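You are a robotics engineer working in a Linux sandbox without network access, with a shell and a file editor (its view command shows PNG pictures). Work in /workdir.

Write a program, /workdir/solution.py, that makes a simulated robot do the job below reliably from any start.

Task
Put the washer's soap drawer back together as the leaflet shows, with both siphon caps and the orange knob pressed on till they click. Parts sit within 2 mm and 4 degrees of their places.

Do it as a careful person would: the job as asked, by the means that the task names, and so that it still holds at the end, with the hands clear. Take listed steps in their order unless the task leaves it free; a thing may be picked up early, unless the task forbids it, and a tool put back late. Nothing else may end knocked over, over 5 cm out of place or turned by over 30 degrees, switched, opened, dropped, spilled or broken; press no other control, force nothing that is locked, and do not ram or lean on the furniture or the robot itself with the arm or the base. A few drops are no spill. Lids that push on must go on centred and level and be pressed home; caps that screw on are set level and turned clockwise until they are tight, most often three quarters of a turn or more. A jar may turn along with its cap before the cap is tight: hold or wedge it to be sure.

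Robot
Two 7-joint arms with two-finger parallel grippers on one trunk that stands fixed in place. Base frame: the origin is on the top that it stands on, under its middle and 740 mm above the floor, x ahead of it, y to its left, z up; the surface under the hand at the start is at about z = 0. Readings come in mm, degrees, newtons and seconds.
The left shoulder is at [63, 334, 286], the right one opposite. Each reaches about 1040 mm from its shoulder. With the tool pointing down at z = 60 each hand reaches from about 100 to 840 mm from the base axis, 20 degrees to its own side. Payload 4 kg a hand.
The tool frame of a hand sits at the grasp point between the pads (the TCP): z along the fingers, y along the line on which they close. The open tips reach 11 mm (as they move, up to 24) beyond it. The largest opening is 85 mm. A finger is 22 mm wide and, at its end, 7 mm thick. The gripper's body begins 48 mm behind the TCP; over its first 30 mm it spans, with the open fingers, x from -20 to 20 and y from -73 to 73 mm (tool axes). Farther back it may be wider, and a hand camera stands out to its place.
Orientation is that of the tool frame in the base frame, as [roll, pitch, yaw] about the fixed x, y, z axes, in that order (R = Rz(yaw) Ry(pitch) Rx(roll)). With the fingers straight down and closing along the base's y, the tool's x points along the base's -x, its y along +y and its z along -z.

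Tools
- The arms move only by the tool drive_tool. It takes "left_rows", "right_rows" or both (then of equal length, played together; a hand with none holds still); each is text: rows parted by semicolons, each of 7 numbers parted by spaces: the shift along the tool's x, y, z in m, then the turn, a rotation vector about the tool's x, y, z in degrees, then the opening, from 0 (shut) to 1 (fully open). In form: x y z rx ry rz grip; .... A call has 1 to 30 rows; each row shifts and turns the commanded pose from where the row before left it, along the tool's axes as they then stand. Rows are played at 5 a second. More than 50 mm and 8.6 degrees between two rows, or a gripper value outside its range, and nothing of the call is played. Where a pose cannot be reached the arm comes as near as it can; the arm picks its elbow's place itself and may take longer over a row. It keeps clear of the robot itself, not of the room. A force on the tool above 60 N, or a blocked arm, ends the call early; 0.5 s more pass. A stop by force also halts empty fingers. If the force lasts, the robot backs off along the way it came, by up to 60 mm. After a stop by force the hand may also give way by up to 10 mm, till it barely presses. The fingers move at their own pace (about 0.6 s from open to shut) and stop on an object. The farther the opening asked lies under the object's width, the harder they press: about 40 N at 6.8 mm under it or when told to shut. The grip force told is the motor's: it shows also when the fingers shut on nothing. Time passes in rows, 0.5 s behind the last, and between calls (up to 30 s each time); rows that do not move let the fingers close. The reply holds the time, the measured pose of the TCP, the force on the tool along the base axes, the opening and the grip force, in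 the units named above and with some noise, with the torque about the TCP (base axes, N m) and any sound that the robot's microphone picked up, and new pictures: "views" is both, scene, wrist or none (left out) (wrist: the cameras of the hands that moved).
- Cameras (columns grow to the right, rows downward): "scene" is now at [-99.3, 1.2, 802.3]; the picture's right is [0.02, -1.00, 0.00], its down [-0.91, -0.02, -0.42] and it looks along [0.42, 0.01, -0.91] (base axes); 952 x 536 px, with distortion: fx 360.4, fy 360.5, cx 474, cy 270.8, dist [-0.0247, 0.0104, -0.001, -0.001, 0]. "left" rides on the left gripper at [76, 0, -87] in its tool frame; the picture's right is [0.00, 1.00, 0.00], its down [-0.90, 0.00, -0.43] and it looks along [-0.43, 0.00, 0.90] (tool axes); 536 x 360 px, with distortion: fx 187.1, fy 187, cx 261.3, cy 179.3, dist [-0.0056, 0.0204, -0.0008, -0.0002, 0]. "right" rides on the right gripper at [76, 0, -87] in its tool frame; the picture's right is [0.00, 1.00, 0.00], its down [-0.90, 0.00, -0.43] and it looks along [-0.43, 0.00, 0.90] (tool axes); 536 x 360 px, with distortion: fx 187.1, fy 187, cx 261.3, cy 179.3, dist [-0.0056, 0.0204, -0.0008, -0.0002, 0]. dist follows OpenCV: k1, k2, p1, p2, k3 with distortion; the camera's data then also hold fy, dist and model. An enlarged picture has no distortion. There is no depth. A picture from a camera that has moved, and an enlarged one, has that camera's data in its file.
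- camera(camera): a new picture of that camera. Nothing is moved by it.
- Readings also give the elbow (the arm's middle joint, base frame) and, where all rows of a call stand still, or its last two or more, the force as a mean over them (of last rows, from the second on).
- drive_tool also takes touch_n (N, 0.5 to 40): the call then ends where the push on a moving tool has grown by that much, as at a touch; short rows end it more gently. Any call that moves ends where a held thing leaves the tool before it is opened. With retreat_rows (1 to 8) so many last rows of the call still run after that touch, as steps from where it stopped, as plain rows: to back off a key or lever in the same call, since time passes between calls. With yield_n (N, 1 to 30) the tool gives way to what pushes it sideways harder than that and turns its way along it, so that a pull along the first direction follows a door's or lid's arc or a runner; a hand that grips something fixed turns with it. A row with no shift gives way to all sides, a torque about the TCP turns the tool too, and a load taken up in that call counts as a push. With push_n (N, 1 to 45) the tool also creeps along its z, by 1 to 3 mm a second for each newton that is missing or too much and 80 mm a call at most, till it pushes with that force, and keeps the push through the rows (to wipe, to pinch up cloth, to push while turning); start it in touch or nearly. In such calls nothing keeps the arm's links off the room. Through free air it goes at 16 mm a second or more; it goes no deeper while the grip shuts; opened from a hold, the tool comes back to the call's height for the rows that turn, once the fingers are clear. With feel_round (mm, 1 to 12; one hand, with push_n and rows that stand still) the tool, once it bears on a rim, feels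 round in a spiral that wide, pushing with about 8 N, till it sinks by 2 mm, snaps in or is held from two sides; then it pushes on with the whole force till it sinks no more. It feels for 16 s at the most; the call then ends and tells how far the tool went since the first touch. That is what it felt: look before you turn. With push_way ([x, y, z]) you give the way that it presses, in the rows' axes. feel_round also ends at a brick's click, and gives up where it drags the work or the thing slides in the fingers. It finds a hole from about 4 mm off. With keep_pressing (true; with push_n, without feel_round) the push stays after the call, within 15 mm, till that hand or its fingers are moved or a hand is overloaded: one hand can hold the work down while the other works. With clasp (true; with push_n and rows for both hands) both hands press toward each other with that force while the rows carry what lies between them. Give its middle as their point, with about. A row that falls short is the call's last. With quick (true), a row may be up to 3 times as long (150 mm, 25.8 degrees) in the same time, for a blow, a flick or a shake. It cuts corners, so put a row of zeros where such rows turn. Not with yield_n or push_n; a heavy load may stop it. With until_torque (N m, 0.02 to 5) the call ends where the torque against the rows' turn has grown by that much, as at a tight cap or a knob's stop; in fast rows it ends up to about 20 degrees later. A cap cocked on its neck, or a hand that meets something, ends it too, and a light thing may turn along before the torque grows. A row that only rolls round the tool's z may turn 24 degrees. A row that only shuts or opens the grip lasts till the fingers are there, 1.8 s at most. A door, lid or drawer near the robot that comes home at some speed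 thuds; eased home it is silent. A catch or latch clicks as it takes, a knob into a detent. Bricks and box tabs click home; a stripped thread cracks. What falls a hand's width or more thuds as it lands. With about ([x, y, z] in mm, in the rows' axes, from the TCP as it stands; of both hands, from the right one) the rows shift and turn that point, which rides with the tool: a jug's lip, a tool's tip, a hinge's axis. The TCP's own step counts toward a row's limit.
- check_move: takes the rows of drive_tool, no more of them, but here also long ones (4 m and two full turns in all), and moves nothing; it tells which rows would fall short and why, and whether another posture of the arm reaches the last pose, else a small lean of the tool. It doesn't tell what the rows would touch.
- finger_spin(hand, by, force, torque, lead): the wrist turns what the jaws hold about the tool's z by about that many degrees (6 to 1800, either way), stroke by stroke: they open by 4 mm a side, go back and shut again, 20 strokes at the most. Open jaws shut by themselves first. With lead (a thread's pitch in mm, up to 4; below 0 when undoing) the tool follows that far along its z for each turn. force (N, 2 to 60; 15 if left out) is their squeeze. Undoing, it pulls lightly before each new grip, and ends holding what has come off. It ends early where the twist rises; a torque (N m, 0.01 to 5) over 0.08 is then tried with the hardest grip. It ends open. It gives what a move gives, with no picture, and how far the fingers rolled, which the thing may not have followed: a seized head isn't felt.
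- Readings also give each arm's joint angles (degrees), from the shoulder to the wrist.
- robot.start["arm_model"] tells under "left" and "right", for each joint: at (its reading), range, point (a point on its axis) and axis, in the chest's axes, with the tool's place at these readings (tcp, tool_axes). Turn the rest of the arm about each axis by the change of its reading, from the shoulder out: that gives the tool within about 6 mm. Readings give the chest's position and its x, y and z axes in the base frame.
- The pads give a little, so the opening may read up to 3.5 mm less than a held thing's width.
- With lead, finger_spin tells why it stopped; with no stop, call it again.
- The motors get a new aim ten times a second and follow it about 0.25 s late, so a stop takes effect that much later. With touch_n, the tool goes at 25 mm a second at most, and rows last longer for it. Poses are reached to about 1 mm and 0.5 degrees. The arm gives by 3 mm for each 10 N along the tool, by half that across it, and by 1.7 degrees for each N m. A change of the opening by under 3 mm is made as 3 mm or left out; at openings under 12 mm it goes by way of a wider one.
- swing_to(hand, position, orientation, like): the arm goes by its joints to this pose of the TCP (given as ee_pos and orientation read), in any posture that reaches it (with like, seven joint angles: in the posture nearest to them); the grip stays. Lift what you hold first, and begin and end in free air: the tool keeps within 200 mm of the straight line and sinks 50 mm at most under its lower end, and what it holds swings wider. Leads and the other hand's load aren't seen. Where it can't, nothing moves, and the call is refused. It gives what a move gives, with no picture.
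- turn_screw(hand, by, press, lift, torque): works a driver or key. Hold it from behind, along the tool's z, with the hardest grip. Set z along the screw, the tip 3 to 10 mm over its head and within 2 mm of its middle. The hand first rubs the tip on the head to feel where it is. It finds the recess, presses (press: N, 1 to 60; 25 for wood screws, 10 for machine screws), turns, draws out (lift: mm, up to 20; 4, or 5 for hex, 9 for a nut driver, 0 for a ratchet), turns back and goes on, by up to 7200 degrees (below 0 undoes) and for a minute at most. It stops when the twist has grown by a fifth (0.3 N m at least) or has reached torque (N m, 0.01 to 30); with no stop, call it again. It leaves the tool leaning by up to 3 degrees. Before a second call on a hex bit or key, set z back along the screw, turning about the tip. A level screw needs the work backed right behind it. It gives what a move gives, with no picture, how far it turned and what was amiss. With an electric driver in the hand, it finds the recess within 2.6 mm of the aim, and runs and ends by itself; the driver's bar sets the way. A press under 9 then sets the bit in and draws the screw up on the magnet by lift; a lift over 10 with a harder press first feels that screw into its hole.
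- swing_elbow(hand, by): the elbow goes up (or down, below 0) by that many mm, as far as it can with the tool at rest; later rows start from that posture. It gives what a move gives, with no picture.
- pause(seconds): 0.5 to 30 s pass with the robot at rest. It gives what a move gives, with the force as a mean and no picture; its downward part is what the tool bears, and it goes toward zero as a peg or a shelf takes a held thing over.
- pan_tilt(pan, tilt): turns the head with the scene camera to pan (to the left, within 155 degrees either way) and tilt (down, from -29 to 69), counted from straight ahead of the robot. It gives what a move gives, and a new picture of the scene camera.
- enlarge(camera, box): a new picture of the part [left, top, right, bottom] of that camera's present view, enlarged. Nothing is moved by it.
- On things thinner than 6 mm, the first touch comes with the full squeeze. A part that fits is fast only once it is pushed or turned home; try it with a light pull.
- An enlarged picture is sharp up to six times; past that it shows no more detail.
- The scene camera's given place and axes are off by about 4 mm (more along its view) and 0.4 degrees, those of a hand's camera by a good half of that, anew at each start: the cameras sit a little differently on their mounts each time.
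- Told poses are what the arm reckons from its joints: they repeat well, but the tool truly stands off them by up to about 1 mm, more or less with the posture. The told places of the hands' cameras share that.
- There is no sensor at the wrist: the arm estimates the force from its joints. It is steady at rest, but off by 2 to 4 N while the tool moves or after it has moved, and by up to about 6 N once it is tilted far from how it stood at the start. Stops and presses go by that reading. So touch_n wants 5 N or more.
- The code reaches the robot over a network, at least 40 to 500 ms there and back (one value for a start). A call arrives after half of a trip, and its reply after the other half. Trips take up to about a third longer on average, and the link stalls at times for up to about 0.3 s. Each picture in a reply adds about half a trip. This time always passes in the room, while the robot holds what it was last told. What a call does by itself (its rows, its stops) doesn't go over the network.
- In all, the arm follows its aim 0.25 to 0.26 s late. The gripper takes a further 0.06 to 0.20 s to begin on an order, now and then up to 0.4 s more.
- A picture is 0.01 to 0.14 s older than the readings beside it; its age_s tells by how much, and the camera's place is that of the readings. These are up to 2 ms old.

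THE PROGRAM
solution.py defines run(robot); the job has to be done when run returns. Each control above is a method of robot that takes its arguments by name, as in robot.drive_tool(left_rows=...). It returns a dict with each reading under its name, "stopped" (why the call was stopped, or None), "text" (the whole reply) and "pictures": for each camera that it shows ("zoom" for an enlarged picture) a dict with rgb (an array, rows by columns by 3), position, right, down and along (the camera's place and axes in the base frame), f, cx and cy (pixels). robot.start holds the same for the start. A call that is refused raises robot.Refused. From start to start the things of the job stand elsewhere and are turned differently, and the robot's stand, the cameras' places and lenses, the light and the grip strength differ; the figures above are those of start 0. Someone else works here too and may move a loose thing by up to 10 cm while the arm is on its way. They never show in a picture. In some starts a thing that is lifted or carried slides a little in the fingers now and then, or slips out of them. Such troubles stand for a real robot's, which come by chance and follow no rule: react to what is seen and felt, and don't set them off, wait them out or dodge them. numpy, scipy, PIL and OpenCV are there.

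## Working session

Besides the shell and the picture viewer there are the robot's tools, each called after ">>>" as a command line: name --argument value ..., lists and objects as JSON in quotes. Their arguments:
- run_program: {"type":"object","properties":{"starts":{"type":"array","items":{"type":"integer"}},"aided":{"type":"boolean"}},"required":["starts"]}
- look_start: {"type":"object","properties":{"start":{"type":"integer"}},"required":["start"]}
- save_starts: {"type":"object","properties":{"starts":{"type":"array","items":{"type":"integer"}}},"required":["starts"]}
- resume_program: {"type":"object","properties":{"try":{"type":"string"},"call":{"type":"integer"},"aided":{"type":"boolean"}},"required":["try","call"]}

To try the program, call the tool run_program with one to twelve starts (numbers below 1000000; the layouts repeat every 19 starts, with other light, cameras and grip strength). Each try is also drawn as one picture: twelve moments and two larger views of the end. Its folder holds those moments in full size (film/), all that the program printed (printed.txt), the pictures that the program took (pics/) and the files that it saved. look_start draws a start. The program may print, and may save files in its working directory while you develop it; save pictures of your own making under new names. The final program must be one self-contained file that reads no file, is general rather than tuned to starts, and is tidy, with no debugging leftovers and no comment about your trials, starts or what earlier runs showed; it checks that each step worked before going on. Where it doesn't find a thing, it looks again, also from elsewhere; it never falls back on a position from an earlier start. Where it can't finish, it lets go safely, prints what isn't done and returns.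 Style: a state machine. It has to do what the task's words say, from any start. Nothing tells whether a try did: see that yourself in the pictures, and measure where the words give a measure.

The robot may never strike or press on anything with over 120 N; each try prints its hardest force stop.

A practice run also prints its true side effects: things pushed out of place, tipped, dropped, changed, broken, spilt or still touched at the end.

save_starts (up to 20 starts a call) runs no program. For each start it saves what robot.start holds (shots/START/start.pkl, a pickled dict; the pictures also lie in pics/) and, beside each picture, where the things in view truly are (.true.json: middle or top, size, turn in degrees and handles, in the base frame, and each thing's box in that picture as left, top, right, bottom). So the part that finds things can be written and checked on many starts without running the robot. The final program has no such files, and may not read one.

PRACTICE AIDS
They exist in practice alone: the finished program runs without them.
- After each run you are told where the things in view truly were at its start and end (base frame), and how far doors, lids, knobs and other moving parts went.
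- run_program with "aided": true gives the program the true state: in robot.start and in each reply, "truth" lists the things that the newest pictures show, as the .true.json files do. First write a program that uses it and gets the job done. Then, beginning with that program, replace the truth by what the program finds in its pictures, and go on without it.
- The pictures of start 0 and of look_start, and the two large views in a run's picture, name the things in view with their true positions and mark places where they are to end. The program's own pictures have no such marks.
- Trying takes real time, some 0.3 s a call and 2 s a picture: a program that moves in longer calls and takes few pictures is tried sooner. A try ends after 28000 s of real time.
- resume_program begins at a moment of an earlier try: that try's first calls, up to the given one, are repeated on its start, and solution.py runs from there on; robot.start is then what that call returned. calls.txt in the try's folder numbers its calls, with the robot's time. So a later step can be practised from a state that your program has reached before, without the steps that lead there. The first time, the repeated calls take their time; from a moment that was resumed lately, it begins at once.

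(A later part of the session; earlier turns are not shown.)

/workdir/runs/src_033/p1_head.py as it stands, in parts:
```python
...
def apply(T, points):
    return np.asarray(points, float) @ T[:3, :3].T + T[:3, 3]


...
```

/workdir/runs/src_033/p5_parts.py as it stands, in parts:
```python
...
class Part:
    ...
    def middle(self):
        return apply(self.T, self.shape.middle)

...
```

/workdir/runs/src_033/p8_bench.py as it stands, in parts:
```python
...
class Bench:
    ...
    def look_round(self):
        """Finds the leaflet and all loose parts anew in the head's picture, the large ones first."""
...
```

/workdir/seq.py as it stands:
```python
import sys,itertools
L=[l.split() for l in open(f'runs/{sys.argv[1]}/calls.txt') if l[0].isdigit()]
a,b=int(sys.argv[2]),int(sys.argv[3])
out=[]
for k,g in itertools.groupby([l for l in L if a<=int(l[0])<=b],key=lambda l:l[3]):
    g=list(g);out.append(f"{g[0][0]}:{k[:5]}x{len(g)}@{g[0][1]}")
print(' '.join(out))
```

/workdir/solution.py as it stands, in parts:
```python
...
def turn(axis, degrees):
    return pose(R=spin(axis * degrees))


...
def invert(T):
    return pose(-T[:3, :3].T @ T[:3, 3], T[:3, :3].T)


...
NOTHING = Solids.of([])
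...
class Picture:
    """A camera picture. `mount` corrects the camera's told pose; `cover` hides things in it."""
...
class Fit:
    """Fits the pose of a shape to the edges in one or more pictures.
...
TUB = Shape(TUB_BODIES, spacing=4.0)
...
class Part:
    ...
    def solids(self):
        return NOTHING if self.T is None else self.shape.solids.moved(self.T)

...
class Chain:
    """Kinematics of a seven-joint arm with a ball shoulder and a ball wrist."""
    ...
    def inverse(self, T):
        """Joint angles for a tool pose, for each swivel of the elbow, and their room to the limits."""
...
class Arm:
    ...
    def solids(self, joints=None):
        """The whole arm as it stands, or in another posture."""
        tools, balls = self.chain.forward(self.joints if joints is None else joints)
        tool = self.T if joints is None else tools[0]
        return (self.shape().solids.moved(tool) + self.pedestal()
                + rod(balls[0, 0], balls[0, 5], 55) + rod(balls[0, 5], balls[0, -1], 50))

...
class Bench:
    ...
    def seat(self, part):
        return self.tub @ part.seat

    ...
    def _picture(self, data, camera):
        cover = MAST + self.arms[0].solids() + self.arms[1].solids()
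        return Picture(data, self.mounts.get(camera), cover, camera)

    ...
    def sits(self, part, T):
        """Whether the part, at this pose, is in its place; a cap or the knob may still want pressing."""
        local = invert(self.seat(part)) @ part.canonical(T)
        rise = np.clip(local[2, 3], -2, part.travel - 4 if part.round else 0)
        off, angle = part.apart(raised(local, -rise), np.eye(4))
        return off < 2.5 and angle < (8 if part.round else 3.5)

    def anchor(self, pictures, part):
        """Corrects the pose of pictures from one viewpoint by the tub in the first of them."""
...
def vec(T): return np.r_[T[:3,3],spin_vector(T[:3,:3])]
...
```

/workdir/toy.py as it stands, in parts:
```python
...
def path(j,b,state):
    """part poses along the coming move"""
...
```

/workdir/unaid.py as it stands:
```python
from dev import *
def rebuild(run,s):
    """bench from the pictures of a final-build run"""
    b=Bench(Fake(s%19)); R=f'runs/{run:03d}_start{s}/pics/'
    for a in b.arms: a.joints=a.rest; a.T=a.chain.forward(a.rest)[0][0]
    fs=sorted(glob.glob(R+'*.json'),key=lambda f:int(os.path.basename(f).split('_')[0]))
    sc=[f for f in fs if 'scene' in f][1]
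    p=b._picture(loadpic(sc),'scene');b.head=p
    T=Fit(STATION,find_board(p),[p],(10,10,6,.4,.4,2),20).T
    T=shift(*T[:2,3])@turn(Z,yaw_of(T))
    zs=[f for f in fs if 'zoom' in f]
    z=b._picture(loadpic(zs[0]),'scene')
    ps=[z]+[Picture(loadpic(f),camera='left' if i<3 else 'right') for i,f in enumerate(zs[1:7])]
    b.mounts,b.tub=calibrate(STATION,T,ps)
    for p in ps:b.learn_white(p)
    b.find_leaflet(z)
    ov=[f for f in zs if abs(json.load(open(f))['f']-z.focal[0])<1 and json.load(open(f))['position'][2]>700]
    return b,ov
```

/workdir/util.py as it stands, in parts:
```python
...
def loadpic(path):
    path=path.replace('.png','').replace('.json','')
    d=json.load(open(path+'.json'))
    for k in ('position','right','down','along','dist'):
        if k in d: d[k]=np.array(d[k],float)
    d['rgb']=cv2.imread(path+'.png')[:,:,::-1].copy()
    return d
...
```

>>> run_program --starts '[1000,1003,1005,1010,1011,1012,1013,1014,1015,1016,1017,1018]'

```text
start 1000: the program ran to its end; ended at 891 s after 514 calls; force stops 0; side effects: none; picture: runs/034_start1000/film.png
truly, at the start (base frame, mm): long grey divider middle [320.0, 115.0, 34.0], turned -90.0 degrees; short white divider middle [365.0, 225.0, 34.0], turned -90.0 degrees; green liquid gate middle [265.0, 225.0, 41.0], turned -90.0 degrees; blue softener cover middle [362.0, -235.0, 23.0], turned -90.0 degrees; white drawer front middle [222.0, -300.0, 45.0], turned -90.0 degrees; blue siphon cap middle [497.0, -415.0, 10.0], turned -73.0 degrees; yellow siphon cap middle [366.0, -336.0, 19.0], turned 95.0 degrees; orange release knob middle [344.0, -449.0, 12.0], turned -5.0 degrees; soap drawer leaflet middle [590.0, -64.0, 133.0], turned -91.0 degrees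; soap drawer tub middle [319.0, -60.0, 37.0], turned -90.0 degrees; green work board middle [320.0, -60.0, 12.0], turned -90.0 degrees
truly, at the end (base frame, mm): long grey divider middle [331.0, -60.0, 38.0], turned -90.0 degrees; short white divider middle [361.0, -102.0, 38.0], turned -90.0 degrees; green liquid gate middle [361.0, -18.0, 45.0], turned -90.0 degrees; blue softener cover middle [291.0, -102.0, 72.0], turned -90.0 degrees; white drawer front middle [204.0, -60.0, 48.0], turned -90.0 degrees; blue siphon cap middle [319.0, -102.0, 37.0], turned 44.0 degrees; yellow siphon cap middle [400.0, -102.0, 37.0], turned 180.0 degrees; orange release knob middle [405.0, -18.0, 60.0], turned 58.0 degrees
blue siphon cap: it has been moved
The soap drawer is together.

start 1003: the program ran to its end; ended at 794 s after 511 calls; force stops 0; side effects: none; picture: runs/034_start1003/film.png
truly, at the start (base frame, mm): long grey divider middle [270.0, 215.0, 34.0], turned -90.0 degrees; short white divider middle [315.0, 325.0, 34.0], turned -90.0 degrees; green liquid gate middle [215.0, 325.0, 41.0], turned -90.0 degrees; blue softener cover middle [312.0, -135.0, 23.0], turned -90.0 degrees; white drawer front middle [172.0, -200.0, 45.0], turned -90.0 degrees; blue siphon cap middle [316.0, -234.0, 19.0], turned -117.0 degrees; yellow siphon cap middle [402.0, -301.0, 19.0], turned -2.0 degrees; orange release knob middle [242.0, -307.0, 20.0], turned -123.0 degrees; soap drawer leaflet middle [535.0, 54.0, 133.0], turned -91.0 degrees; soap drawer tub middle [269.0, 40.0, 37.0], turned -90.0 degrees; green work board middle [270.0, 40.0, 12.0], turned -90.0 degrees
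truly, at the end (base frame, mm): long grey divider middle [280.0, 40.0, 38.0], turned -90.0 degrees; short white divider middle [311.0, -2.0, 38.0], turned -90.0 degrees; green liquid gate middle [310.0, 82.0, 45.0], turned -90.0 degrees; blue softener cover middle [241.0, -1.0, 72.0], turned -90.0 degrees; white drawer front middle [152.0, 40.0, 48.0], turned -90.0 degrees; yellow siphon cap middle [349.0, -2.0, 37.0], turned -179.0 degrees; orange release knob middle [354.0, 82.0, 60.0], turned -99.0 degrees
long divider: it slipped out of the fingers
The soap drawer is together.

start 1005: the program ran to its end; ended at 1009 s after 540 calls; force stops 0; side effects: none; picture: runs/034_start1005/film.png
truly, at the start (base frame, mm): long grey divider middle [353.0, 292.0, 15.0], turned -143.0 degrees; short white divider middle [365.0, 375.0, 34.0], turned -90.0 degrees; green liquid gate middle [265.0, 375.0, 41.0], turned -90.0 degrees; blue softener cover middle [388.0, -78.0, 23.0], turned 116.0 degrees; white drawer front middle [222.0, -150.0, 45.0], turned -90.0 degrees; blue siphon cap middle [323.0, -193.0, 19.0], turned 37.0 degrees; yellow siphon cap middle [443.0, -178.0, 19.0], turned 0.0 degrees; orange release knob middle [352.0, -246.0, 20.0], turned 14.0 degrees; soap drawer tub middle [319.0, 90.0, 37.0], turned -90.0 degrees; soap drawer leaflet middle [583.0, 91.0, 133.0], turned -89.0 degrees; green work board middle [320.0, 90.0, 12.0], turned -90.0 degrees
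truly, at the end (base frame, mm): long grey divider middle [330.0, 91.0, 38.0], turned -90.0 degrees; short white divider middle [360.0, 49.0, 38.0], turned -90.0 degrees; green liquid gate middle [360.0, 132.0, 45.0], turned -90.0 degrees; blue softener cover middle [291.0, 49.0, 72.0], turned -90.0 degrees; white drawer front middle [202.0, 90.0, 48.0], turned -90.0 degrees; blue siphon cap middle [318.0, 48.0, 37.0], turned -180.0 degrees; yellow siphon cap middle [399.0, 48.0, 37.0], turned -179.0 degrees; orange release knob middle [404.0, 132.0, 60.0], turned -4.0 degrees; navy hand towel middle [462.0, -746.0, 384.0], its own corners [[450.0, -548.0, 210.0], [454.0, -935.0, 219.0], [466.0, -946.0, 212.0], [478.0, -568.0, 219.0]], 6% lying open
long divider: it slipped out of the fingers
The soap drawer is together.

start 1010: the program ran to its end; ended at 984 s after 522 calls; force stops 0; side effects: none; picture: runs/034_start1010/film.png
truly, at the start (base frame, mm): long grey divider middle [272.0, 251.0, 15.0], turned -82.0 degrees; short white divider middle [315.0, 325.0, 34.0], turned -90.0 degrees; green liquid gate middle [215.0, 325.0, 41.0], turned -90.0 degrees; blue softener cover middle [376.0, -157.0, 23.0], turned -173.0 degrees; white drawer front middle [172.0, -200.0, 45.0], turned -90.0 degrees; blue siphon cap middle [341.0, -298.0, 19.0], turned -165.0 degrees; yellow siphon cap middle [388.0, -352.0, 10.0], turned 142.0 degrees; orange release knob middle [243.0, -315.0, 20.0], turned 17.0 degrees; soap drawer leaflet middle [540.0, 46.0, 133.0], turned -90.0 degrees; soap drawer tub middle [269.0, 40.0, 37.0], turned -90.0 degrees; green work board middle [270.0, 40.0, 12.0], turned -90.0 degrees
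truly, at the end (base frame, mm): long grey divider middle [281.0, 40.0, 38.0], turned -90.0 degrees; short white divider middle [311.0, -1.0, 38.0], turned -90.0 degrees; green liquid gate middle [311.0, 82.0, 45.0], turned -90.0 degrees; blue softener cover middle [241.0, -2.0, 72.0], turned -90.0 degrees; white drawer front middle [153.0, 40.0, 48.0], turned -90.0 degrees; blue siphon cap middle [269.0, -2.0, 37.0], turned 180.0 degrees; yellow siphon cap middle [350.0, -2.0, 37.0], turned 90.0 degrees; orange release knob middle [355.0, 82.0, 60.0], turned 1.0 degrees
yellow siphon cap: it has been moved
The soap drawer is together.

start 1011: the program ran to its end; ended at 917 s after 557 calls; force stops 0; side effects: none; picture: runs/034_start1011/film.png
truly, at the start (base frame, mm): long grey divider middle [320.0, 265.0, 34.0], turned -90.0 degrees; short white divider middle [365.0, 375.0, 34.0], turned -90.0 degrees; green liquid gate middle [265.0, 375.0, 41.0], turned -90.0 degrees; blue softener cover middle [362.0, -85.0, 23.0], turned -90.0 degrees; white drawer front middle [117.0, -149.0, 36.0], turned -91.0 degrees; blue siphon cap middle [512.0, -242.0, 10.0], turned -163.0 degrees; yellow siphon cap middle [443.0, -183.0, 19.0], turned -118.0 degrees; orange release knob middle [368.0, -306.0, 11.0], turned 119.0 degrees; soap drawer tub middle [319.0, 90.0, 37.0], turned -90.0 degrees; soap drawer leaflet middle [590.0, 90.0, 133.0], turned -90.0 degrees; green work board middle [320.0, 90.0, 12.0], turned -90.0 degrees
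truly, at the end (base frame, mm): long grey divider middle [331.0, 90.0, 38.0], turned -90.0 degrees; short white divider middle [361.0, 48.0, 38.0], turned -90.0 degrees; green liquid gate middle [361.0, 132.0, 45.0], turned -90.0 degrees; blue softener cover middle [291.0, 48.0, 72.0], turned -90.0 degrees; white drawer front middle [203.0, 90.0, 48.0], turned -90.0 degrees; blue siphon cap middle [319.0, 48.0, 37.0], turned -45.0 degrees; yellow siphon cap middle [400.0, 48.0, 37.0], turned -179.0 degrees; orange release knob middle [405.0, 132.0, 60.0], turned 92.0 degrees; navy hand towel middle [462.0, -746.0, 384.0], its own corners [[450.0, -548.0, 210.0], [454.0, -935.0, 219.0], [466.0, -946.0, 212.0], [478.0, -568.0, 219.0]], 6% lying open
short divider: it slipped out of the fingers
short divider: it slipped out of the fingers
short divider: it slipped out of the fingers
The soap drawer is together.

start 1012: the program ran to its end; ended at 1032 s after 604 calls; force stops 0; side effects: none; picture: runs/034_start1012/film.png
truly, at the start (base frame, mm): long grey divider middle [320.0, 265.0, 34.0], turned -90.0 degrees; short white divider middle [365.0, 375.0, 34.0], turned -90.0 degrees; green liquid gate middle [265.0, 375.0, 41.0], turned -90.0 degrees; blue softener cover middle [362.0, -85.0, 23.0], turned -90.0 degrees; white drawer front middle [129.0, -155.0, 41.0], turned -42.0 degrees; blue siphon cap middle [348.0, -226.0, 19.0], turned -139.0 degrees; yellow siphon cap middle [279.0, -246.0, 19.0], turned 11.0 degrees; orange release knob middle [427.0, -229.0, 20.0], turned 2.0 degrees; soap drawer leaflet middle [584.0, 56.0, 133.0], turned -93.0 degrees; soap drawer tub middle [319.0, 90.0, 37.0], turned -90.0 degrees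; green work board middle [320.0, 90.0, 12.0], turned -90.0 degrees
truly, at the end (base frame, mm): long grey divider middle [330.0, 91.0, 38.0], turned -90.0 degrees; short white divider middle [360.0, 49.0, 38.0], turned -90.0 degrees; green liquid gate middle [360.0, 133.0, 45.0], turned -90.0 degrees; blue softener cover middle [290.0, 49.0, 72.0], turned -90.0 degrees; white drawer front middle [201.0, 91.0, 48.0], turned -90.0 degrees; yellow siphon cap middle [398.0, 48.0, 37.0], turned 134.0 degrees; orange release knob middle [403.0, 132.0, 60.0], turned -2.0 degrees; navy hand towel middle [462.0, -746.0, 384.0], its own corners [[450.0, -548.0, 210.0], [454.0, -935.0, 219.0], [466.0, -946.0, 212.0], [478.0, -568.0, 219.0]], 6% lying open
yellow siphon cap: it has been moved
green gate: it slipped out of the fingers
short divider: it slipped out of the fingers
The soap drawer is together.

start 1013: the program ran to its end; ended at 926 s after 551 calls; force stops 0; side effects: none; picture: runs/034_start1013/film.png
truly, at the start (base frame, mm): long grey divider middle [320.0, 265.0, 34.0], turned -90.0 degrees; short white divider middle [365.0, 375.0, 34.0], turned -90.0 degrees; green liquid gate middle [265.0, 375.0, 41.0], turned -90.0 degrees; blue softener cover middle [362.0, -85.0, 23.0], turned -90.0 degrees; white drawer front middle [222.0, -150.0, 45.0], turned -90.0 degrees; blue siphon cap middle [394.0, -308.0, 10.0], turned 75.0 degrees; yellow siphon cap middle [417.0, -254.0, 19.0], turned 89.0 degrees; orange release knob middle [288.0, -264.0, 20.0], turned 62.0 degrees; soap drawer leaflet middle [590.0, 90.0, 133.0], turned -90.0 degrees; soap drawer tub middle [319.0, 90.0, 37.0], turned -90.0 degrees; green work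 board middle [320.0, 90.0, 12.0], turned -90.0 degrees
truly, at the end (base frame, mm): long grey divider middle [330.0, 90.0, 38.0], turned -90.0 degrees; short white divider middle [361.0, 48.0, 38.0], turned -90.0 degrees; green liquid gate middle [361.0, 131.0, 45.0], turned -90.0 degrees; blue softener cover middle [291.0, 48.0, 72.0], turned -90.0 degrees; white drawer front middle [203.0, 90.0, 48.0], turned -90.0 degrees; yellow siphon cap middle [399.0, 48.0, 37.0], turned -90.0 degrees; orange release knob middle [405.0, 132.0, 60.0], turned 82.0 degrees; navy hand towel middle [462.0, -746.0, 384.0], its own corners [[450.0, -548.0, 210.0], [454.0, -935.0, 219.0], [466.0, -946.0, 212.0], [478.0, -568.0, 219.0]], 6% lying open
orange knob: it slipped out of the fingers
softener cover: it slipped out of the fingers
The soap drawer is together.

start 1014: the program ran to its end; ended at 907 s after 557 calls; force stops 0; side effects: none; picture: runs/034_start1014/film.png
truly, at the start (base frame, mm): long grey divider middle [355.0, 185.0, 22.0], turned 68.0 degrees; short white divider middle [365.0, 325.0, 34.0], turned -90.0 degrees; green liquid gate middle [265.0, 325.0, 41.0], turned -90.0 degrees; blue softener cover middle [362.0, -135.0, 23.0], turned -90.0 degrees; white drawer front middle [244.0, -287.0, 45.0], turned -94.0 degrees; blue siphon cap middle [433.0, -344.0, 10.0], turned -113.0 degrees; yellow siphon cap middle [472.0, -271.0, 15.0], turned 8.0 degrees; orange release knob middle [326.0, -314.0, 20.0], turned 146.0 degrees; soap drawer leaflet middle [582.0, 26.0, 133.0], turned -91.0 degrees; soap drawer tub middle [319.0, 40.0, 37.0], turned -90.0 degrees; green work board middle [320.0, 40.0, 12.0], turned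 -90.0 degrees
truly, at the end (base frame, mm): long grey divider middle [331.0, 39.0, 38.0], turned -90.0 degrees; short white divider middle [361.0, -2.0, 38.0], turned -90.0 degrees; green liquid gate middle [360.0, 81.0, 45.0], turned -90.0 degrees; blue softener cover middle [291.0, -2.0, 72.0], turned -90.0 degrees; white drawer front middle [202.0, 40.0, 48.0], turned -90.0 degrees; blue siphon cap middle [318.0, -2.0, 37.0], turned 180.0 degrees; yellow siphon cap middle [399.0, -2.0, 37.0], turned -81.0 degrees; orange release knob middle [404.0, 82.0, 60.0], turned 129.0 degrees
long divider: it slipped out of the fingers
long divider: it slipped out of the fingers
The soap drawer is together.

start 1015: the program ran to its end; ended at 974 s after 533 calls; force stops 0; side effects: none; picture: runs/034_start1015/film.png
truly, at the start (base frame, mm): long grey divider middle [320.0, 165.0, 34.0], turned -90.0 degrees; short white divider middle [365.0, 275.0, 34.0], turned -90.0 degrees; green liquid gate middle [265.0, 275.0, 41.0], turned -90.0 degrees; blue softener cover middle [362.0, -185.0, 23.0], turned -90.0 degrees; white drawer front middle [180.0, -236.0, 45.0], turned -115.0 degrees; blue siphon cap middle [344.0, -267.0, 19.0], turned 93.0 degrees; yellow siphon cap middle [464.0, -381.0, 15.0], turned -90.0 degrees; orange release knob middle [444.0, -275.0, 20.0], turned 179.0 degrees; soap drawer leaflet middle [579.0, -26.0, 133.0], turned -91.0 degrees; soap drawer tub middle [319.0, -10.0, 37.0], turned -90.0 degrees; green work board middle [320.0, -10.0, 12.0], turned -90.0 degrees
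truly, at the end (base frame, mm): long grey divider middle [330.0, -11.0, 38.0], turned -90.0 degrees; short white divider middle [360.0, -53.0, 38.0], turned -90.0 degrees; green liquid gate middle [360.0, 31.0, 45.0], turned 90.0 degrees; blue softener cover middle [290.0, -52.0, 72.0], turned -90.0 degrees; white drawer front middle [202.0, -10.0, 48.0], turned -90.0 degrees; blue siphon cap middle [318.0, -53.0, 37.0], turned -179.0 degrees; yellow siphon cap middle [399.0, -53.0, 37.0], turned -173.0 degrees; orange release knob middle [404.0, 31.0, 60.0], turned 168.0 degrees
green gate: it slipped out of the fingers
The soap drawer is together.

start 1016: the program ran to its end; ended at 932 s after 538 calls; force stops 0; side effects: none; picture: runs/034_start1016/film.png
truly, at the start (base frame, mm): long grey divider middle [369.0, 205.0, 21.0], turned -90.0 degrees; short white divider middle [365.0, 375.0, 34.0], turned -90.0 degrees; green liquid gate middle [265.0, 375.0, 41.0], turned -90.0 degrees; blue softener cover middle [432.0, -104.0, 23.0], turned -177.0 degrees; white drawer front middle [99.0, -150.0, 36.0], turned 95.0 degrees; blue siphon cap middle [280.0, -223.0, 19.0], turned 68.0 degrees; yellow siphon cap middle [348.0, -287.0, 10.0], turned -176.0 degrees; orange release knob middle [429.0, -220.0, 20.0], turned -83.0 degrees; soap drawer leaflet middle [593.0, 90.0, 133.0], turned -90.0 degrees; soap drawer tub middle [319.0, 90.0, 37.0], turned -90.0 degrees; green work board middle [320.0, 90.0, 12.0], turned -90.0 degrees
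truly, at the end (base frame, mm): long grey divider middle [330.0, 90.0, 38.0], turned -90.0 degrees; short white divider middle [360.0, 47.0, 38.0], turned -90.0 degrees; green liquid gate middle [360.0, 132.0, 45.0], turned -90.0 degrees; blue softener cover middle [290.0, 47.0, 72.0], turned -90.0 degrees; white drawer front middle [202.0, 90.0, 48.0], turned -90.0 degrees; blue siphon cap middle [318.0, 48.0, 37.0], turned -1.0 degrees; yellow siphon cap middle [399.0, 48.0, 37.0], turned -177.0 degrees; orange release knob middle [404.0, 132.0, 60.0], turned -101.0 degrees; navy hand towel middle [462.0, -746.0, 384.0], its own corners [[450.0, -548.0, 210.0], [454.0, -935.0, 219.0], [466.0, -946.0, 212.0], [478.0, -568.0, 219.0]], 6% lying open
blue siphon cap: it has been moved
The soap drawer is together.

start 1017: the program ran to its end; ended at 754 s after 495 calls; force stops 0; side effects: none; picture: runs/034_start1017/film.png
truly, at the start (base frame, mm): long grey divider middle [270.0, 215.0, 34.0], turned -90.0 degrees; short white divider middle [315.0, 325.0, 34.0], turned -90.0 degrees; green liquid gate middle [215.0, 325.0, 41.0], turned -90.0 degrees; blue softener cover middle [312.0, -135.0, 23.0], turned -90.0 degrees; white drawer front middle [172.0, -200.0, 45.0], turned -90.0 degrees; blue siphon cap middle [273.0, -226.0, 19.0], turned -46.0 degrees; yellow siphon cap middle [400.0, -270.0, 19.0], turned 0.0 degrees; orange release knob middle [404.0, -333.0, 15.0], turned 149.0 degrees; soap drawer leaflet middle [534.0, 54.0, 133.0], turned -88.0 degrees; soap drawer tub middle [269.0, 40.0, 37.0], turned -90.0 degrees; green work board middle [270.0, 40.0, 12.0], turned -90.0 degrees
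truly, at the end (base frame, mm): long grey divider middle [281.0, 40.0, 38.0], turned -90.0 degrees; short white divider middle [311.0, -2.0, 38.0], turned -90.0 degrees; green liquid gate middle [311.0, 82.0, 45.0], turned -90.0 degrees; blue softener cover middle [241.0, -1.0, 72.0], turned -90.0 degrees; white drawer front middle [153.0, 40.0, 48.0], turned -90.0 degrees; blue siphon cap middle [269.0, -2.0, 37.0], turned 180.0 degrees; yellow siphon cap middle [350.0, -2.0, 37.0], turned -150.0 degrees; orange release knob middle [354.0, 82.0, 60.0], turned -101.0 degrees
The soap drawer is together.

start 1018: the program ran to its end; ended at 1052 s after 530 calls; force stops 0; side effects: none; picture: runs/034_start1018/film.png
truly, at the start (base frame, mm): long grey divider middle [320.0, 215.0, 34.0], turned -90.0 degrees; short white divider middle [365.0, 325.0, 34.0], turned -90.0 degrees; green liquid gate middle [265.0, 325.0, 41.0], turned -90.0 degrees; blue softener cover middle [362.0, -135.0, 23.0], turned -90.0 degrees; white drawer front middle [222.0, -200.0, 45.0], turned -90.0 degrees; blue siphon cap middle [433.0, -356.0, 10.0], turned 167.0 degrees; yellow siphon cap middle [352.0, -209.0, 19.0], turned 0.0 degrees; orange release knob middle [288.0, -337.0, 12.0], turned -177.0 degrees; soap drawer leaflet middle [580.0, 30.0, 133.0], turned -90.0 degrees; soap drawer tub middle [319.0, 40.0, 37.0], turned -90.0 degrees; green work board middle [320.0, 40.0, 12.0], turned -90.0 degrees
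truly, at the end (base frame, mm): long grey divider middle [331.0, 40.0, 38.0], turned -90.0 degrees; short white divider middle [361.0, -3.0, 38.0], turned -90.0 degrees; green liquid gate middle [361.0, 82.0, 45.0], turned -90.0 degrees; blue softener cover middle [291.0, -2.0, 72.0], turned -90.0 degrees; white drawer front middle [203.0, 40.0, 48.0], turned -90.0 degrees; yellow siphon cap middle [400.0, -3.0, 37.0], turned -91.0 degrees; orange release knob middle [405.0, 81.0, 60.0], turned 16.0 degrees
orange knob: laid down to be taken anew
The soap drawer is together.
```

```bash
cd /workdir && cat > fa2.py <<'EOF'
from unaid import *
def place_arms(b,R,nl,nr,openings):
    for a,n,o in zip(b.arms,(nl,nr),openings):
        a.T=Picture(loadpic(R+f'{n:03d}_zoom.json')).told@invert(a.camera);a.opening=o
        ps,lee=a.chain.inverse(a.T);sw=np.tile(np.abs(Chain.SWIVELS),4)
        a.joints=ps[np.argmin(sw+6/np.maximum(lee,.1)+3*(ps[:,5]<0))]
def check(run,s,ns,pi,b=None,flip=False):
    if b is None: b,_=rebuild(run,s);print('tub',vec(b.tub),{k:vec(v) for k,v in b.mounts.items()})
    for i,p in enumerate(b.parts):
        p.placed=i<pi; p.T=b.seat(p) if i<=pi else None
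    part=b.parts[pi]
    if flip: part.T=part.T@turn(Z,180)
    R=f'runs/{run:03d}_start{s}/pics/'
    place_arms(b,R,ns[0],ns[2],(12,12))
    pics=[]
    for cam,(a,c) in zip(('left','right','scene'),zip(ns[::2],ns[1::2])):
        vs=[b._picture(loadpic(R+f'{n:03d}_zoom.json'),cam) for n in (a,c)]
        screens = sum((p.solids() for p in b.parts if p.placed or p is part), NOTHING)
        f=Fit(TUB,b.tub,vs[:1],(1.5,1.5,1.5,.4,.4,.4),4,screens)
        print(' ',cam,'anchor %.2f n %d'%(f.support,f.count),f.change[:6])
        pics+=b.anchor(vs,part)[-1:]
    f=Fit(part.shape,part.T,pics,(1.5,1.5,2.5,1.5,1.5,1.5),5,b.screens(part),drift=.2)
    print('  =>',[p.camera for p in pics],'sup %.2f n %d'%(f.support,f.count),f.change[:6],b.sits(part,f.T))
    return b
if __name__=='__main__':
    b=check(33,1000,range(536,542),5)
    check(33,1000,range(536,542),5,b,True)
    check(33,1000,range(616,622),5,b)
    check(33,1000,range(658,664),5,b)
EOF
python3 fa2.py; grep -m1 ' tub' runs/034_start1000/log.txt; cat src/p9_plan.py; diff runs/033_start1000/solution.py runs/final_033.py && echo same
```

```text
tub [329.74 -57.97  -0.17  -0.     0.    -0.16] {'left': array([ 1.84, -1.59, -0.03,  0.02,  0.1 ,  0.07]), 'right': array([-1.37, -2.57, -1.62, -0.11, -0.04, -0.02]), 'scene': array([ 2.37, -0.1 ,  1.85,  0.15,  0.42, -0.03])}
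  left anchor 0.78 n 764 [ 0.86 -0.44 -1.39  0.01  0.15 -0.06]
  right anchor 0.89 n 929 [-1.04 -0.42  0.06  0.19  0.06  0.  ]
  scene anchor 0.71 n 559 [ 0.25  0.7   0.62  0.   -0.22  0.02]
  => ['left', 'right', 'scene'] sup 0.85 n 299 [ 0.   -0.63  1.37 -0.    0.36  0.01] True
  left anchor 0.78 n 764 [ 0.86 -0.44 -1.39  0.01  0.15 -0.06]
  right anchor 0.89 n 929 [-1.04 -0.42  0.06  0.19  0.06  0.  ]
  scene anchor 0.71 n 559 [ 0.25  0.7   0.62  0.   -0.22  0.02]
  => ['left', 'right', 'scene'] sup 0.92 n 293 [-0.02  0.54  1.34 -0.04  0.38  0.03] True
  left anchor 0.81 n 756 [ 0.79 -0.57 -1.37  0.01  0.16 -0.05]
  right anchor 0.89 n 895 [-1.17 -0.79  0.19  0.15  0.05  0.02]
  scene anchor 0.72 n 568 [ 0.38  0.47  0.21  0.02 -0.21  0.04]
  => ['left', 'right', 'scene'] sup 0.88 n 297 [ 0.19  0.29  1.41  0.02  0.33 -0.  ] True
  left anchor 0.81 n 295 [ 1.86 -3.55 -0.68 -0.64 -0.26  0.06]
  right anchor 0.88 n 656 [ 0.65  0.35 -2.14  0.14  0.18 -0.06]
  scene anchor 0.25 n 118 [ 0.26 -1.46  0.76 -0.04 -0.14 -0.17]
  => ['left', 'right'] sup 0.82 n 206 [ 1.76 -0.17  4.57  0.2  -0.32  0.  ] False
  42.8 #20    tub [331.2  -59.12  -0.03  -0.    -0.01  -0.12] {'left': array([-1.37, -0.91, -0.05, -0.09,  0.18,  0.04]), 'right': array([-0.07, -3.  , -1.94, -0.1 , -0.  , -0.06]), 'scene': array([ 3.7 , -0.41,  2.49,  0.21,  0.4 , -0.09])}


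# ------------------------------------------------------------------- planning

STANDOFF = 75.0
LIFT = 90.0
HOVER = 8.0
SIGHT = unit((-0.3, 0, 0.954))

View = collections.namedtuple("View", "cost arm posture")
Pick = collections.namedtuple("Pick", "cost arm posture grip opening")
Place = collections.namedtuple("Place", "cost arm posture T")
HandOver = collections.namedtuple("HandOver", "cost grip giving taking")


def ranked(options):
    return sorted((o for o in options if o is not None and np.isfinite(o.cost)), key=lambda o: o.cost)


def cheapest(options):
    return next(iter(ranked(options)), None)


def reachable(bench, options):
    """Those of the options, the cheapest first, to whose posture the arm has a clear way."""
    for option in ranked(options):
        obstacles = bench.obstacles(option.arm, parked=not bench.other(option.arm).load)
        if option.arm.route(option.posture, obstacles, attempts=50):
            yield option


def room(opening, poses, solids):
    """The least gap between the hand, at these poses, and the solids."""
    points = gripper(round(opening)).points
    return solids.gaps(np.vstack([apply(T, points) for T in poses]), 12).min()


def approach(G):
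    return [backed(G, length) for length in (0, 8, 20, 40, STANDOFF)]


def slanting(azimuth, zenith):
    """A line of sight that looks down at this angle from plumb, toward this bearing."""
    return spin(Z * azimuth) @ spin(-Y * zenith) @ -Z


def plan_view(bench, arms, points, sights, reach, screens=NOTHING, keep_off=NOTHING):
    """The arm and posture whose camera best sees these points; `sights` come in order of liking."""
    centre, views = points.mean(0), []
    for arm in arms:
        hand = thinned(arm.shape().points, 14)
        obstacles = bench.obstacles(arm, parked=not bench.other(arm).load) + keep_off
        for rank, sight in enumerate(sights):
            eye = centre - sight * reach
            blind = rank / 3 + 6 * screens.hide(points, eye).mean()
            aimed = Rotation.align_vectors([sight], [SIGHT])[0].as_matrix()
            options = []
            for roll in range(0, 360, 30):
                R = spin(sight * roll) @ aimed
                T = pose(eye - R @ arm.camera[:3, 3], R)
                if obstacles.gaps(apply(T, hand), 40).min() > 25:
                    cost, posture = arm.posture([T], obstacles)
                    options.append(View(cost + blind + angle_between(R[:, 2], -Z) / 60, arm, posture))
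            views.append(cheapest(options))
    return next(reachable(bench, views), None)


def plan_place(bench, arm, part, held, grip):
    """The best way for this arm to bring the part, held so, down onto its seat."""
    things, obstacles = bench.things(part), bench.obstacles(arm, parked=True)
    options = []
    for angle in range(0, 360, 30) if part.round else (0,):
        T = bench.seat(part) @ turn(Z, angle)
        G = T @ invert(held)
        gap = room(grip.opening(8), [G], things) if G[2, 2] < -0.7 else 0
        if gap > 1:
            cost, posture = arm.posture([raised(G, part.travel + STANDOFF), G], obstacles, arm.rest)
            options.append(Place(cost + 4 / gap + angle_between(G[:3, 2], -Z) / 30, arm, posture, T))
    return cheapest(options)


@functools.lru_cache(maxsize=None)
def hands_apart(giving, taking):
    """The least gap between two hands while one takes a part from the other."""
    def gap(grip, slack, other):
        moving, still = gripper(round(grip.opening(slack))), gripper(round(other.width))
        poses = [invert(other.T) @ T for T in approach(grip.T)]
        return min(still.solids.gaps(np.vstack([apply(T, moving.points) for T in poses]), 12).min(),
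                   moving.solids.gaps(apply(invert(poses[0]), still.points), 12).min())

    first = gap(taking, 12, giving)
    return first if first < 1 else min(first, gap(giving, 10, taking))


def plan_meeting(bench, giver, giving, taking):
    """Where two hands, leaning toward each other like a V, pass a part with these grips."""
    taker, things = bench.other(giver), bench.things()
    a, b = giving.T[:3, 2], taking.T[:3, 2]
    across = unit(b - a)
    downs = [unit(a + b)] if angle_between(a, b) < 150 else [s * giving.T[:3, i] for s in SIDES for i in (0, 1)]
    side = np.sign(giver.chain.shoulder[1])
    meeting = (giving.T[:3, 3] + taking.T[:3, 3]) / 2
    options = [(abs(yaw) / 45 + abs(tilt) / 30 + abs(lean) / 40 + (y == 0) + z / 200, down, yaw, tilt, lean, y, z)
               for down in downs for yaw in (0, -30, 30, -60, 60) for tilt in (0, -20, 20) for lean in (0, 25, -25)
               for y in (-180, 180, 0) for z in (150, 220)]
    found = None
    for liking, down, yaw, tilt, lean, y, z in sorted(options, key=lambda option: option[0])[:120]:
        if found and liking + 4 > found.cost:
            break
        wanted = spin(Z * yaw) @ spin(Y * -lean) @ spin(X * tilt)
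        R = wanted @ Rotation.align_vectors([side * Y, -Z], [across, down], [10, 1])[0].as_matrix()
        T = pose(apply(bench.tub, (0, y, z)) - R @ meeting, R)
        G, H = T @ giving.T, T @ taking.T
        if min(room(giving.width, [G], things), room(taking.width, [H], things)) < 12:
            continue
        cost, first = giver.posture([G, backed(G, STANDOFF)], things + taker.solids(taker.rest), giver.rest)
        if first is not None:
            more, second = taker.posture([backed(H, STANDOFF), H], things + giver.solids(first), taker.rest)
            found = cheapest([found, HandOver(liking + cost + more, taking, first, second)])
    return found


def plan_hand_over(bench, giver, part, giving, places):
    """The best way to pass the part to a placing grip of the other hand; `places` keeps what was planned."""
    taker = bench.other(giver)
    grips = [g for g in part.grips if g.placing and angle_between(g.T[:3, 2], giving.T[:3, 2]) > 55]
    grips = [(g.cost + 6 / hands_apart(giving, g), g) for g in grips if hands_apart(giving, g) > 2]
    options = []
    for cost, grip in sorted(grips, key=lambda option: option[0])[:8]:
        if (taker, grip) not in places:
            places[taker, grip] = plan_place(bench, taker, part, invert(grip.T), grip)
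        meeting = places[taker, grip] and plan_meeting(bench, giver, giving, grip)
        if meeting:
            options.append(meeting._replace(cost=meeting.cost + cost + places[taker, grip].cost))
        if len(options) == 2:
            break
    return cheapest(options)


def clear_picks(bench, part, grips):
    """The clear ways to lift the part with these grips."""
    things, itself, clear = bench.things(part), part.solids(), []
    for grip in grips:
        G = part.T @ grip.entry
        slant = angle_between(G[:3, 2], -Z)
        if slant > 65 or room(grip.span, [backed(G, 1)], things) < 1:
            continue
        choices = []
        for slack in (14, 7, 4):
            opening = grip.opening(grip.span - grip.width + slack)
            gap = room(opening, approach(backed(G, 1)), things)
            if gap > 1 and (grip.span == grip.width or room(opening, approach(G), itself) > 1):
                choices.append((12 / slack + 4 / min(gap, 6), opening))
        if choices:
            repeats = sum(distance(G, T)[0] < 10 and abs(G[:3, 1] @ T[:3, 1]) > 0.9 for T in part.tried)
            clear.append((min(choices)[0] + grip.cost + slant / 30 + 3 * repeats, grip, min(choices)[1]))
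    picks = []
    obstacles = {arm: bench.obstacles(arm, parked=True) for arm in bench.arms}
    for (cost, grip, opening), arm in itertools.product(sorted(clear, key=lambda option: option[0]), bench.arms):
        G = part.T @ grip.entry
        more, posture = arm.posture([backed(G, STANDOFF), G, raised(G, LIFT)], obstacles[arm], arm.rest)
        if posture is not None:
            picks.append(Pick(cost + more, arm, posture, grip, opening))
        if len(picks) == 60:
            break
    return picks


def plan_pick(bench, part):
    """The best pick from which the part can go on to its seat, directly or by the other hand; else any."""
    picks, places, options = clear_picks(bench, part, part.grips), {}, []
    if len(picks) < 10:
        picks += clear_picks(bench, part, filter(None, itertools.islice(rough_grips(part), 4000)))
    for pick in reachable(bench, [pick for pick in picks if pick.grip.placing]):
        place = plan_place(bench, pick.arm, part, invert(pick.grip.T), pick.grip)
        options += [pick._replace(cost=pick.cost + place.cost)] if place else []
        if len(options) == 4:
            break
    for pick in () if options else itertools.islice(reachable(bench, picks), 30):
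        hand_over = plan_hand_over(bench, pick.arm, part, pick.grip, places)
        options += [pick._replace(cost=pick.cost + hand_over.cost)] if hand_over else []
        if len(options) == 3:
            break
    return cheapest(options) or next(reachable(bench, picks), None)


def plan_set_down(bench, arm):
    """A free, level spot in the head's view for what the arm holds, with the fingers from above."""
    part, things = arm.load, bench.things()
    obstacles = bench.obstacles(arm, parked=not bench.other(arm).load)
    tall = things.high[:, 2] > BOARD_TOP + 2
    beside = Solids(things.planes[tall], things.corners[tall])
    spots = apply(bench.tub, [(x, y, 20) for x in range(-240, 101, 20) for y in range(-340, 441, 20)])
    screens = sum((a.solids(a.rest) for a in bench.arms), beside)
    spots = spots[~screens.hide(spots, bench.head.eye, 15)]
    off_board, near_robot = bench.ground(spots) < 5, ramp(spots[:, 0], 200, 100)
    costs = (np.linalg.norm(spots - arm.T[:3, 3], axis=1) / 300 + off_board + 2 * near_robot
             - beside.gaps(spots, part.size.max() / 2 + 50) / 20)
    outward = -arm.held[2, :3]
    axis = np.argmax(np.abs(outward))
    lying = pose(R=Rotation.align_vectors([Z], [np.eye(3)[axis] * np.sign(outward[axis])])[0].as_matrix())

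    def place_at(index, angle):
        T = bench.settle(part.shape, shift(*spots[index]) @ turn(Z, angle) @ lying @ shift(*-part.shape.middle))
        G = T @ invert(arm.held)
        around = np.vstack([apply(T, part.shape.corners) + 15 * s * way for s in SIDES for way in (X, Y)])
        if np.ptp(bench.ground(around)) > 0 or (gap := beside.gaps(apply(G, arm.outline()), 30).min()) < 6:
            return None
        cost, posture = arm.posture([raised(G, LIFT), G], obstacles)
        return Place(cost + costs[index] + 40 / gap, arm, posture, T)

    places = filter(None, (cheapest(place_at(i, angle) for angle in range(0, 360, 30)) for i in np.argsort(costs)))
    batches = (list(itertools.islice(places, 12)) for _ in range(3))
    return next((place for batch in batches for place in reachable(bench, batch)), None)
same
```

```bash
cd /workdir && cat > fa3.py <<'EOF'
from unaid import *
import sys
b,ov=rebuild(33,int(sys.argv[1]))
print([os.path.basename(f)[:3] for f in ov])
for f,k in zip(ov,map(int,sys.argv[2].split(','))):
    if k<0: continue
    for i,p in enumerate(b.parts):
        p.placed=i<k
        if p.placed: p.T=b.seat(p)
    pic=b._picture(loadpic(f),'scene')
    b.overview=lambda arm=None:pic
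    b.look_round()
    print(os.path.basename(f)[:3],k,{p.name[:6]:(None if p.T is None else (apply(invert(b.tub),p.middle()).round().tolist(),len(p.guesses))) for p in b.parts if not p.placed},'leaflet',vec(invert(b.tub)@b.leaflet).round())
EOF
python3 fa3.py 1000 -1; python3 seq.py 033_start1000 140 430
```

```text
['008', '028', '042', '146', '155', '238', '263', '284', '293', '376', '429', '482', '550', '551', '629', '630', '666', '674', '736', '746']
140:swingx1@282.5 141:enlarx1@282.7 142:drivex1@285.4 143:enlarx1@285.7 144:drivex5@286.9 149:swingx2@301.6 151:enlarx2@307.3 153:drivex1@309.6 154:swingx1@312.7 155:enlarx2@312.8 157:drivex1@315.6 158:enlarx1@315.8 159:drivex5@316.8 164:swingx2@331.5 166:drivex1@337.2 167:swingx1@340.0 168:drivex1@340.9 169:enlarx6@341.1 175:drivex4@344.7 179:enlarx6@349.1 185:drivex11@351.6 196:enlarx6@374.5 202:swingx3@379.2 205:enlarx2@384.9 207:swingx2@393.1 209:enlarx1@396.1 210:swingx2@398.8 212:enlarx1@401.2 213:swingx1@405.0 214:drivex7@406.3 221:enlarx6@420.5 227:swingx1@426.2 228:enlarx2@426.4 230:swingx1@436.1 231:enlarx1@436.3 232:swingx2@439.1 234:enlarx1@441.6 235:drivex1@448.5 236:swingx1@455.0 237:enlarx1@455.2 238:drivex1@457.8 239:enlarx1@458.0 240:drivex4@461.8 244:swingx1@470.4 245:drivex1@472.5 246:swingx1@476.7 247:enlarx2@476.9 249:swingx1@484.9 250:enlarx1@485.1 251:swingx2@487.7 253:enlarx1@490.1 254:swingx1@494.1 255:enlarx4@494.2 259:swingx2@498.6 261:enlarx1@502.0 262:swingx3@505.5 265:enlarx1@512.0 266:swingx1@514.7 267:enlarx1@514.8 268:drivex1@526.4 269:swingx1@529.7 270:enlarx1@529.9 271:drivex1@532.5 272:enlarx1@532.6 273:drivex4@536.3 277:swingx1@547.8 278:enlarx1@547.9 279:swingx1@549.9 280:enlarx1@550.1 281:drivex1@551.5 282:swingx1@555.4 283:enlarx2@555.6 285:drivex1@558.5 286:enlarx1@558.7 287:drivex6@559.7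 293:swingx3@572.3 296:drivex1@582.4 297:swingx2@585.5 299:drivex1@589.3 300:enlarx6@589.5 306:drivex4@594.6 310:enlarx6@597.5 316:drivex9@603.0 325:enlarx6@618.8 331:swingx3@624.8 334:enlarx2@630.8 336:swingx2@637.7 338:enlarx2@640.6 340:swingx3@644.1 343:enlarx2@650.9 345:drivex1@653.5 346:swingx1@658.6 347:enlarx1@658.7 348:drivex1@661.4 349:enlarx1@661.5 350:drivex6@662.5 356:swingx1@674.0 357:drivex1@675.9 358:swingx1@680.0 359:drivex1@680.9 360:enlarx3@681.0 363:drivex3@685.6 366:enlarx3@687.6 369:drivex10@689.3 379:enlarx3@708.5 382:swingx2@713.4 384:enlarx2@717.3 386:swingx1@723.6 387:enlarx1@723.8 388:swingx3@727.0 391:enlarx1@732.8 392:drivex1@736.0 393:swingx1@739.3 394:enlarx1@739.5 395:drivex1@742.0 396:enlarx1@742.2 397:drivex7@743.2 404:swingx1@756.5 405:drivex1@758.3 406:swingx1@761.7 407:drivex1@762.6 408:enlarx6@762.7 414:drivex2@766.5 416:enlarx6@767.5 422:drivex6@770.1 428:enlarx3@785.5
```

```bash
cd /workdir && python3 fa3.py 1000 -1,0,-1,1,-1,1,2,2,-1,3,4,5,5,-1,5,-1,6
```

```text
['008', '028', '042', '146', '155', '238', '263', '284', '293', '376', '429', '482', '550', '551', '629', '630', '666', '674', '736', '746']
028 0 {'yellow': ([35.0, -276.0, 20.0], 1), 'blue s': ([167.0, -354.0, 10.0], 1), 'orange': ([14.0, -387.0, 13.0], 3), 'long d': ([-9.0, 176.0, 35.0], 1), 'green ': ([-64.0, 287.0, 42.0], 2), 'short ': ([37.0, 286.0, 37.0], 2), 'soften': ([32.0, -176.0, 22.0], 1), 'drawer': ([-109.0, -240.0, 45.0], 2)} leaflet [167.  -3.   3.   0.  30.  -1.]
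146 1 {'blue s': ([167.0, -354.0, 10.0], 1), 'orange': ([14.0, -387.0, 14.0], 2), 'long d': ([-9.0, 176.0, 35.0], 1), 'green ': ([-65.0, 286.0, 42.0], 2), 'short ': ([37.0, 286.0, 37.0], 2), 'soften': ([32.0, -176.0, 22.0], 1), 'drawer': ([-109.0, -240.0, 45.0], 2)} leaflet [167.  -3.   3.   0.  30.  -1.]
238 1 {'blue s': ([-9.0, -43.0, 31.0], 3), 'orange': ([14.0, -388.0, 13.0], 4), 'long d': ([-10.0, 176.0, 35.0], 1), 'green ': ([-65.0, 286.0, 42.0], 2), 'short ': ([37.0, 286.0, 37.0], 2), 'soften': ([32.0, -176.0, 22.0], 1), 'drawer': ([-109.0, -240.0, 45.0], 2)} leaflet [167.  -3.   3.   0.  30.  -1.]
263 2 {'orange': ([14.0, -387.0, 14.0], 2), 'long d': ([-10.0, 176.0, 35.0], 1), 'green ': ([-65.0, 286.0, 42.0], 2), 'short ': ([37.0, 286.0, 37.0], 2), 'soften': ([32.0, -175.0, 22.0], 1), 'drawer': ([-109.0, -240.0, 45.0], 2)} leaflet [167.  -3.   3.   0.  30.  -1.]
284 2 {'orange': ([20.0, -311.0, 22.0], 1), 'long d': ([-9.0, 176.0, 35.0], 1), 'green ': ([-65.0, 286.0, 42.0], 2), 'short ': ([37.0, 286.0, 37.0], 2), 'soften': ([32.0, -176.0, 22.0], 1), 'drawer': ([-109.0, -240.0, 45.0], 2)} leaflet [167.  -3.   3.   0.  30.  -1.]
376 3 {'long d': ([-9.0, 176.0, 35.0], 1), 'green ': ([-65.0, 286.0, 42.0], 2), 'short ': ([38.0, 287.0, 35.0], 2), 'soften': ([32.0, -176.0, 22.0], 1), 'drawer': ([-109.0, -240.0, 45.0], 2)} leaflet [167.  -3.   3.   0.  30.  -1.]
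429 4 {'green ': ([-65.0, 286.0, 42.0], 2), 'short ': ([38.0, 287.0, 35.0], 2), 'soften': ([32.0, -176.0, 22.0], 1), 'drawer': ([-108.0, -240.0, 45.0], 2)} leaflet [167.  -3.   3.   0.  30.  -1.]
482 5 {'short ': ([38.0, 287.0, 35.0], 2), 'soften': ([32.0, -176.0, 22.0], 1), 'drawer': ([-108.0, -240.0, 45.0], 2)} leaflet [167.  -3.   3.   0.  30.  -1.]
550 5 {'short ': ([38.0, 287.0, 35.0], 0), 'soften': ([32.0, -176.0, 22.0], 1), 'drawer': ([-108.0, -240.0, 45.0], 2)} leaflet [167.  -3.   3.   0.  30.  -1.]
629 5 {'short ': ([38.0, 287.0, 35.0], 0), 'soften': ([32.0, -176.0, 22.0], 1), 'drawer': ([-108.0, -240.0, 45.0], 2)} leaflet [167.  -3.   3.   0.  30.  -1.]
666 6 {'soften': ([32.0, -176.0, 22.0], 1), 'drawer': ([-108.0, -240.0, 45.0], 2)} leaflet [167.  -3.   3.   0.  30.  -1.]
```

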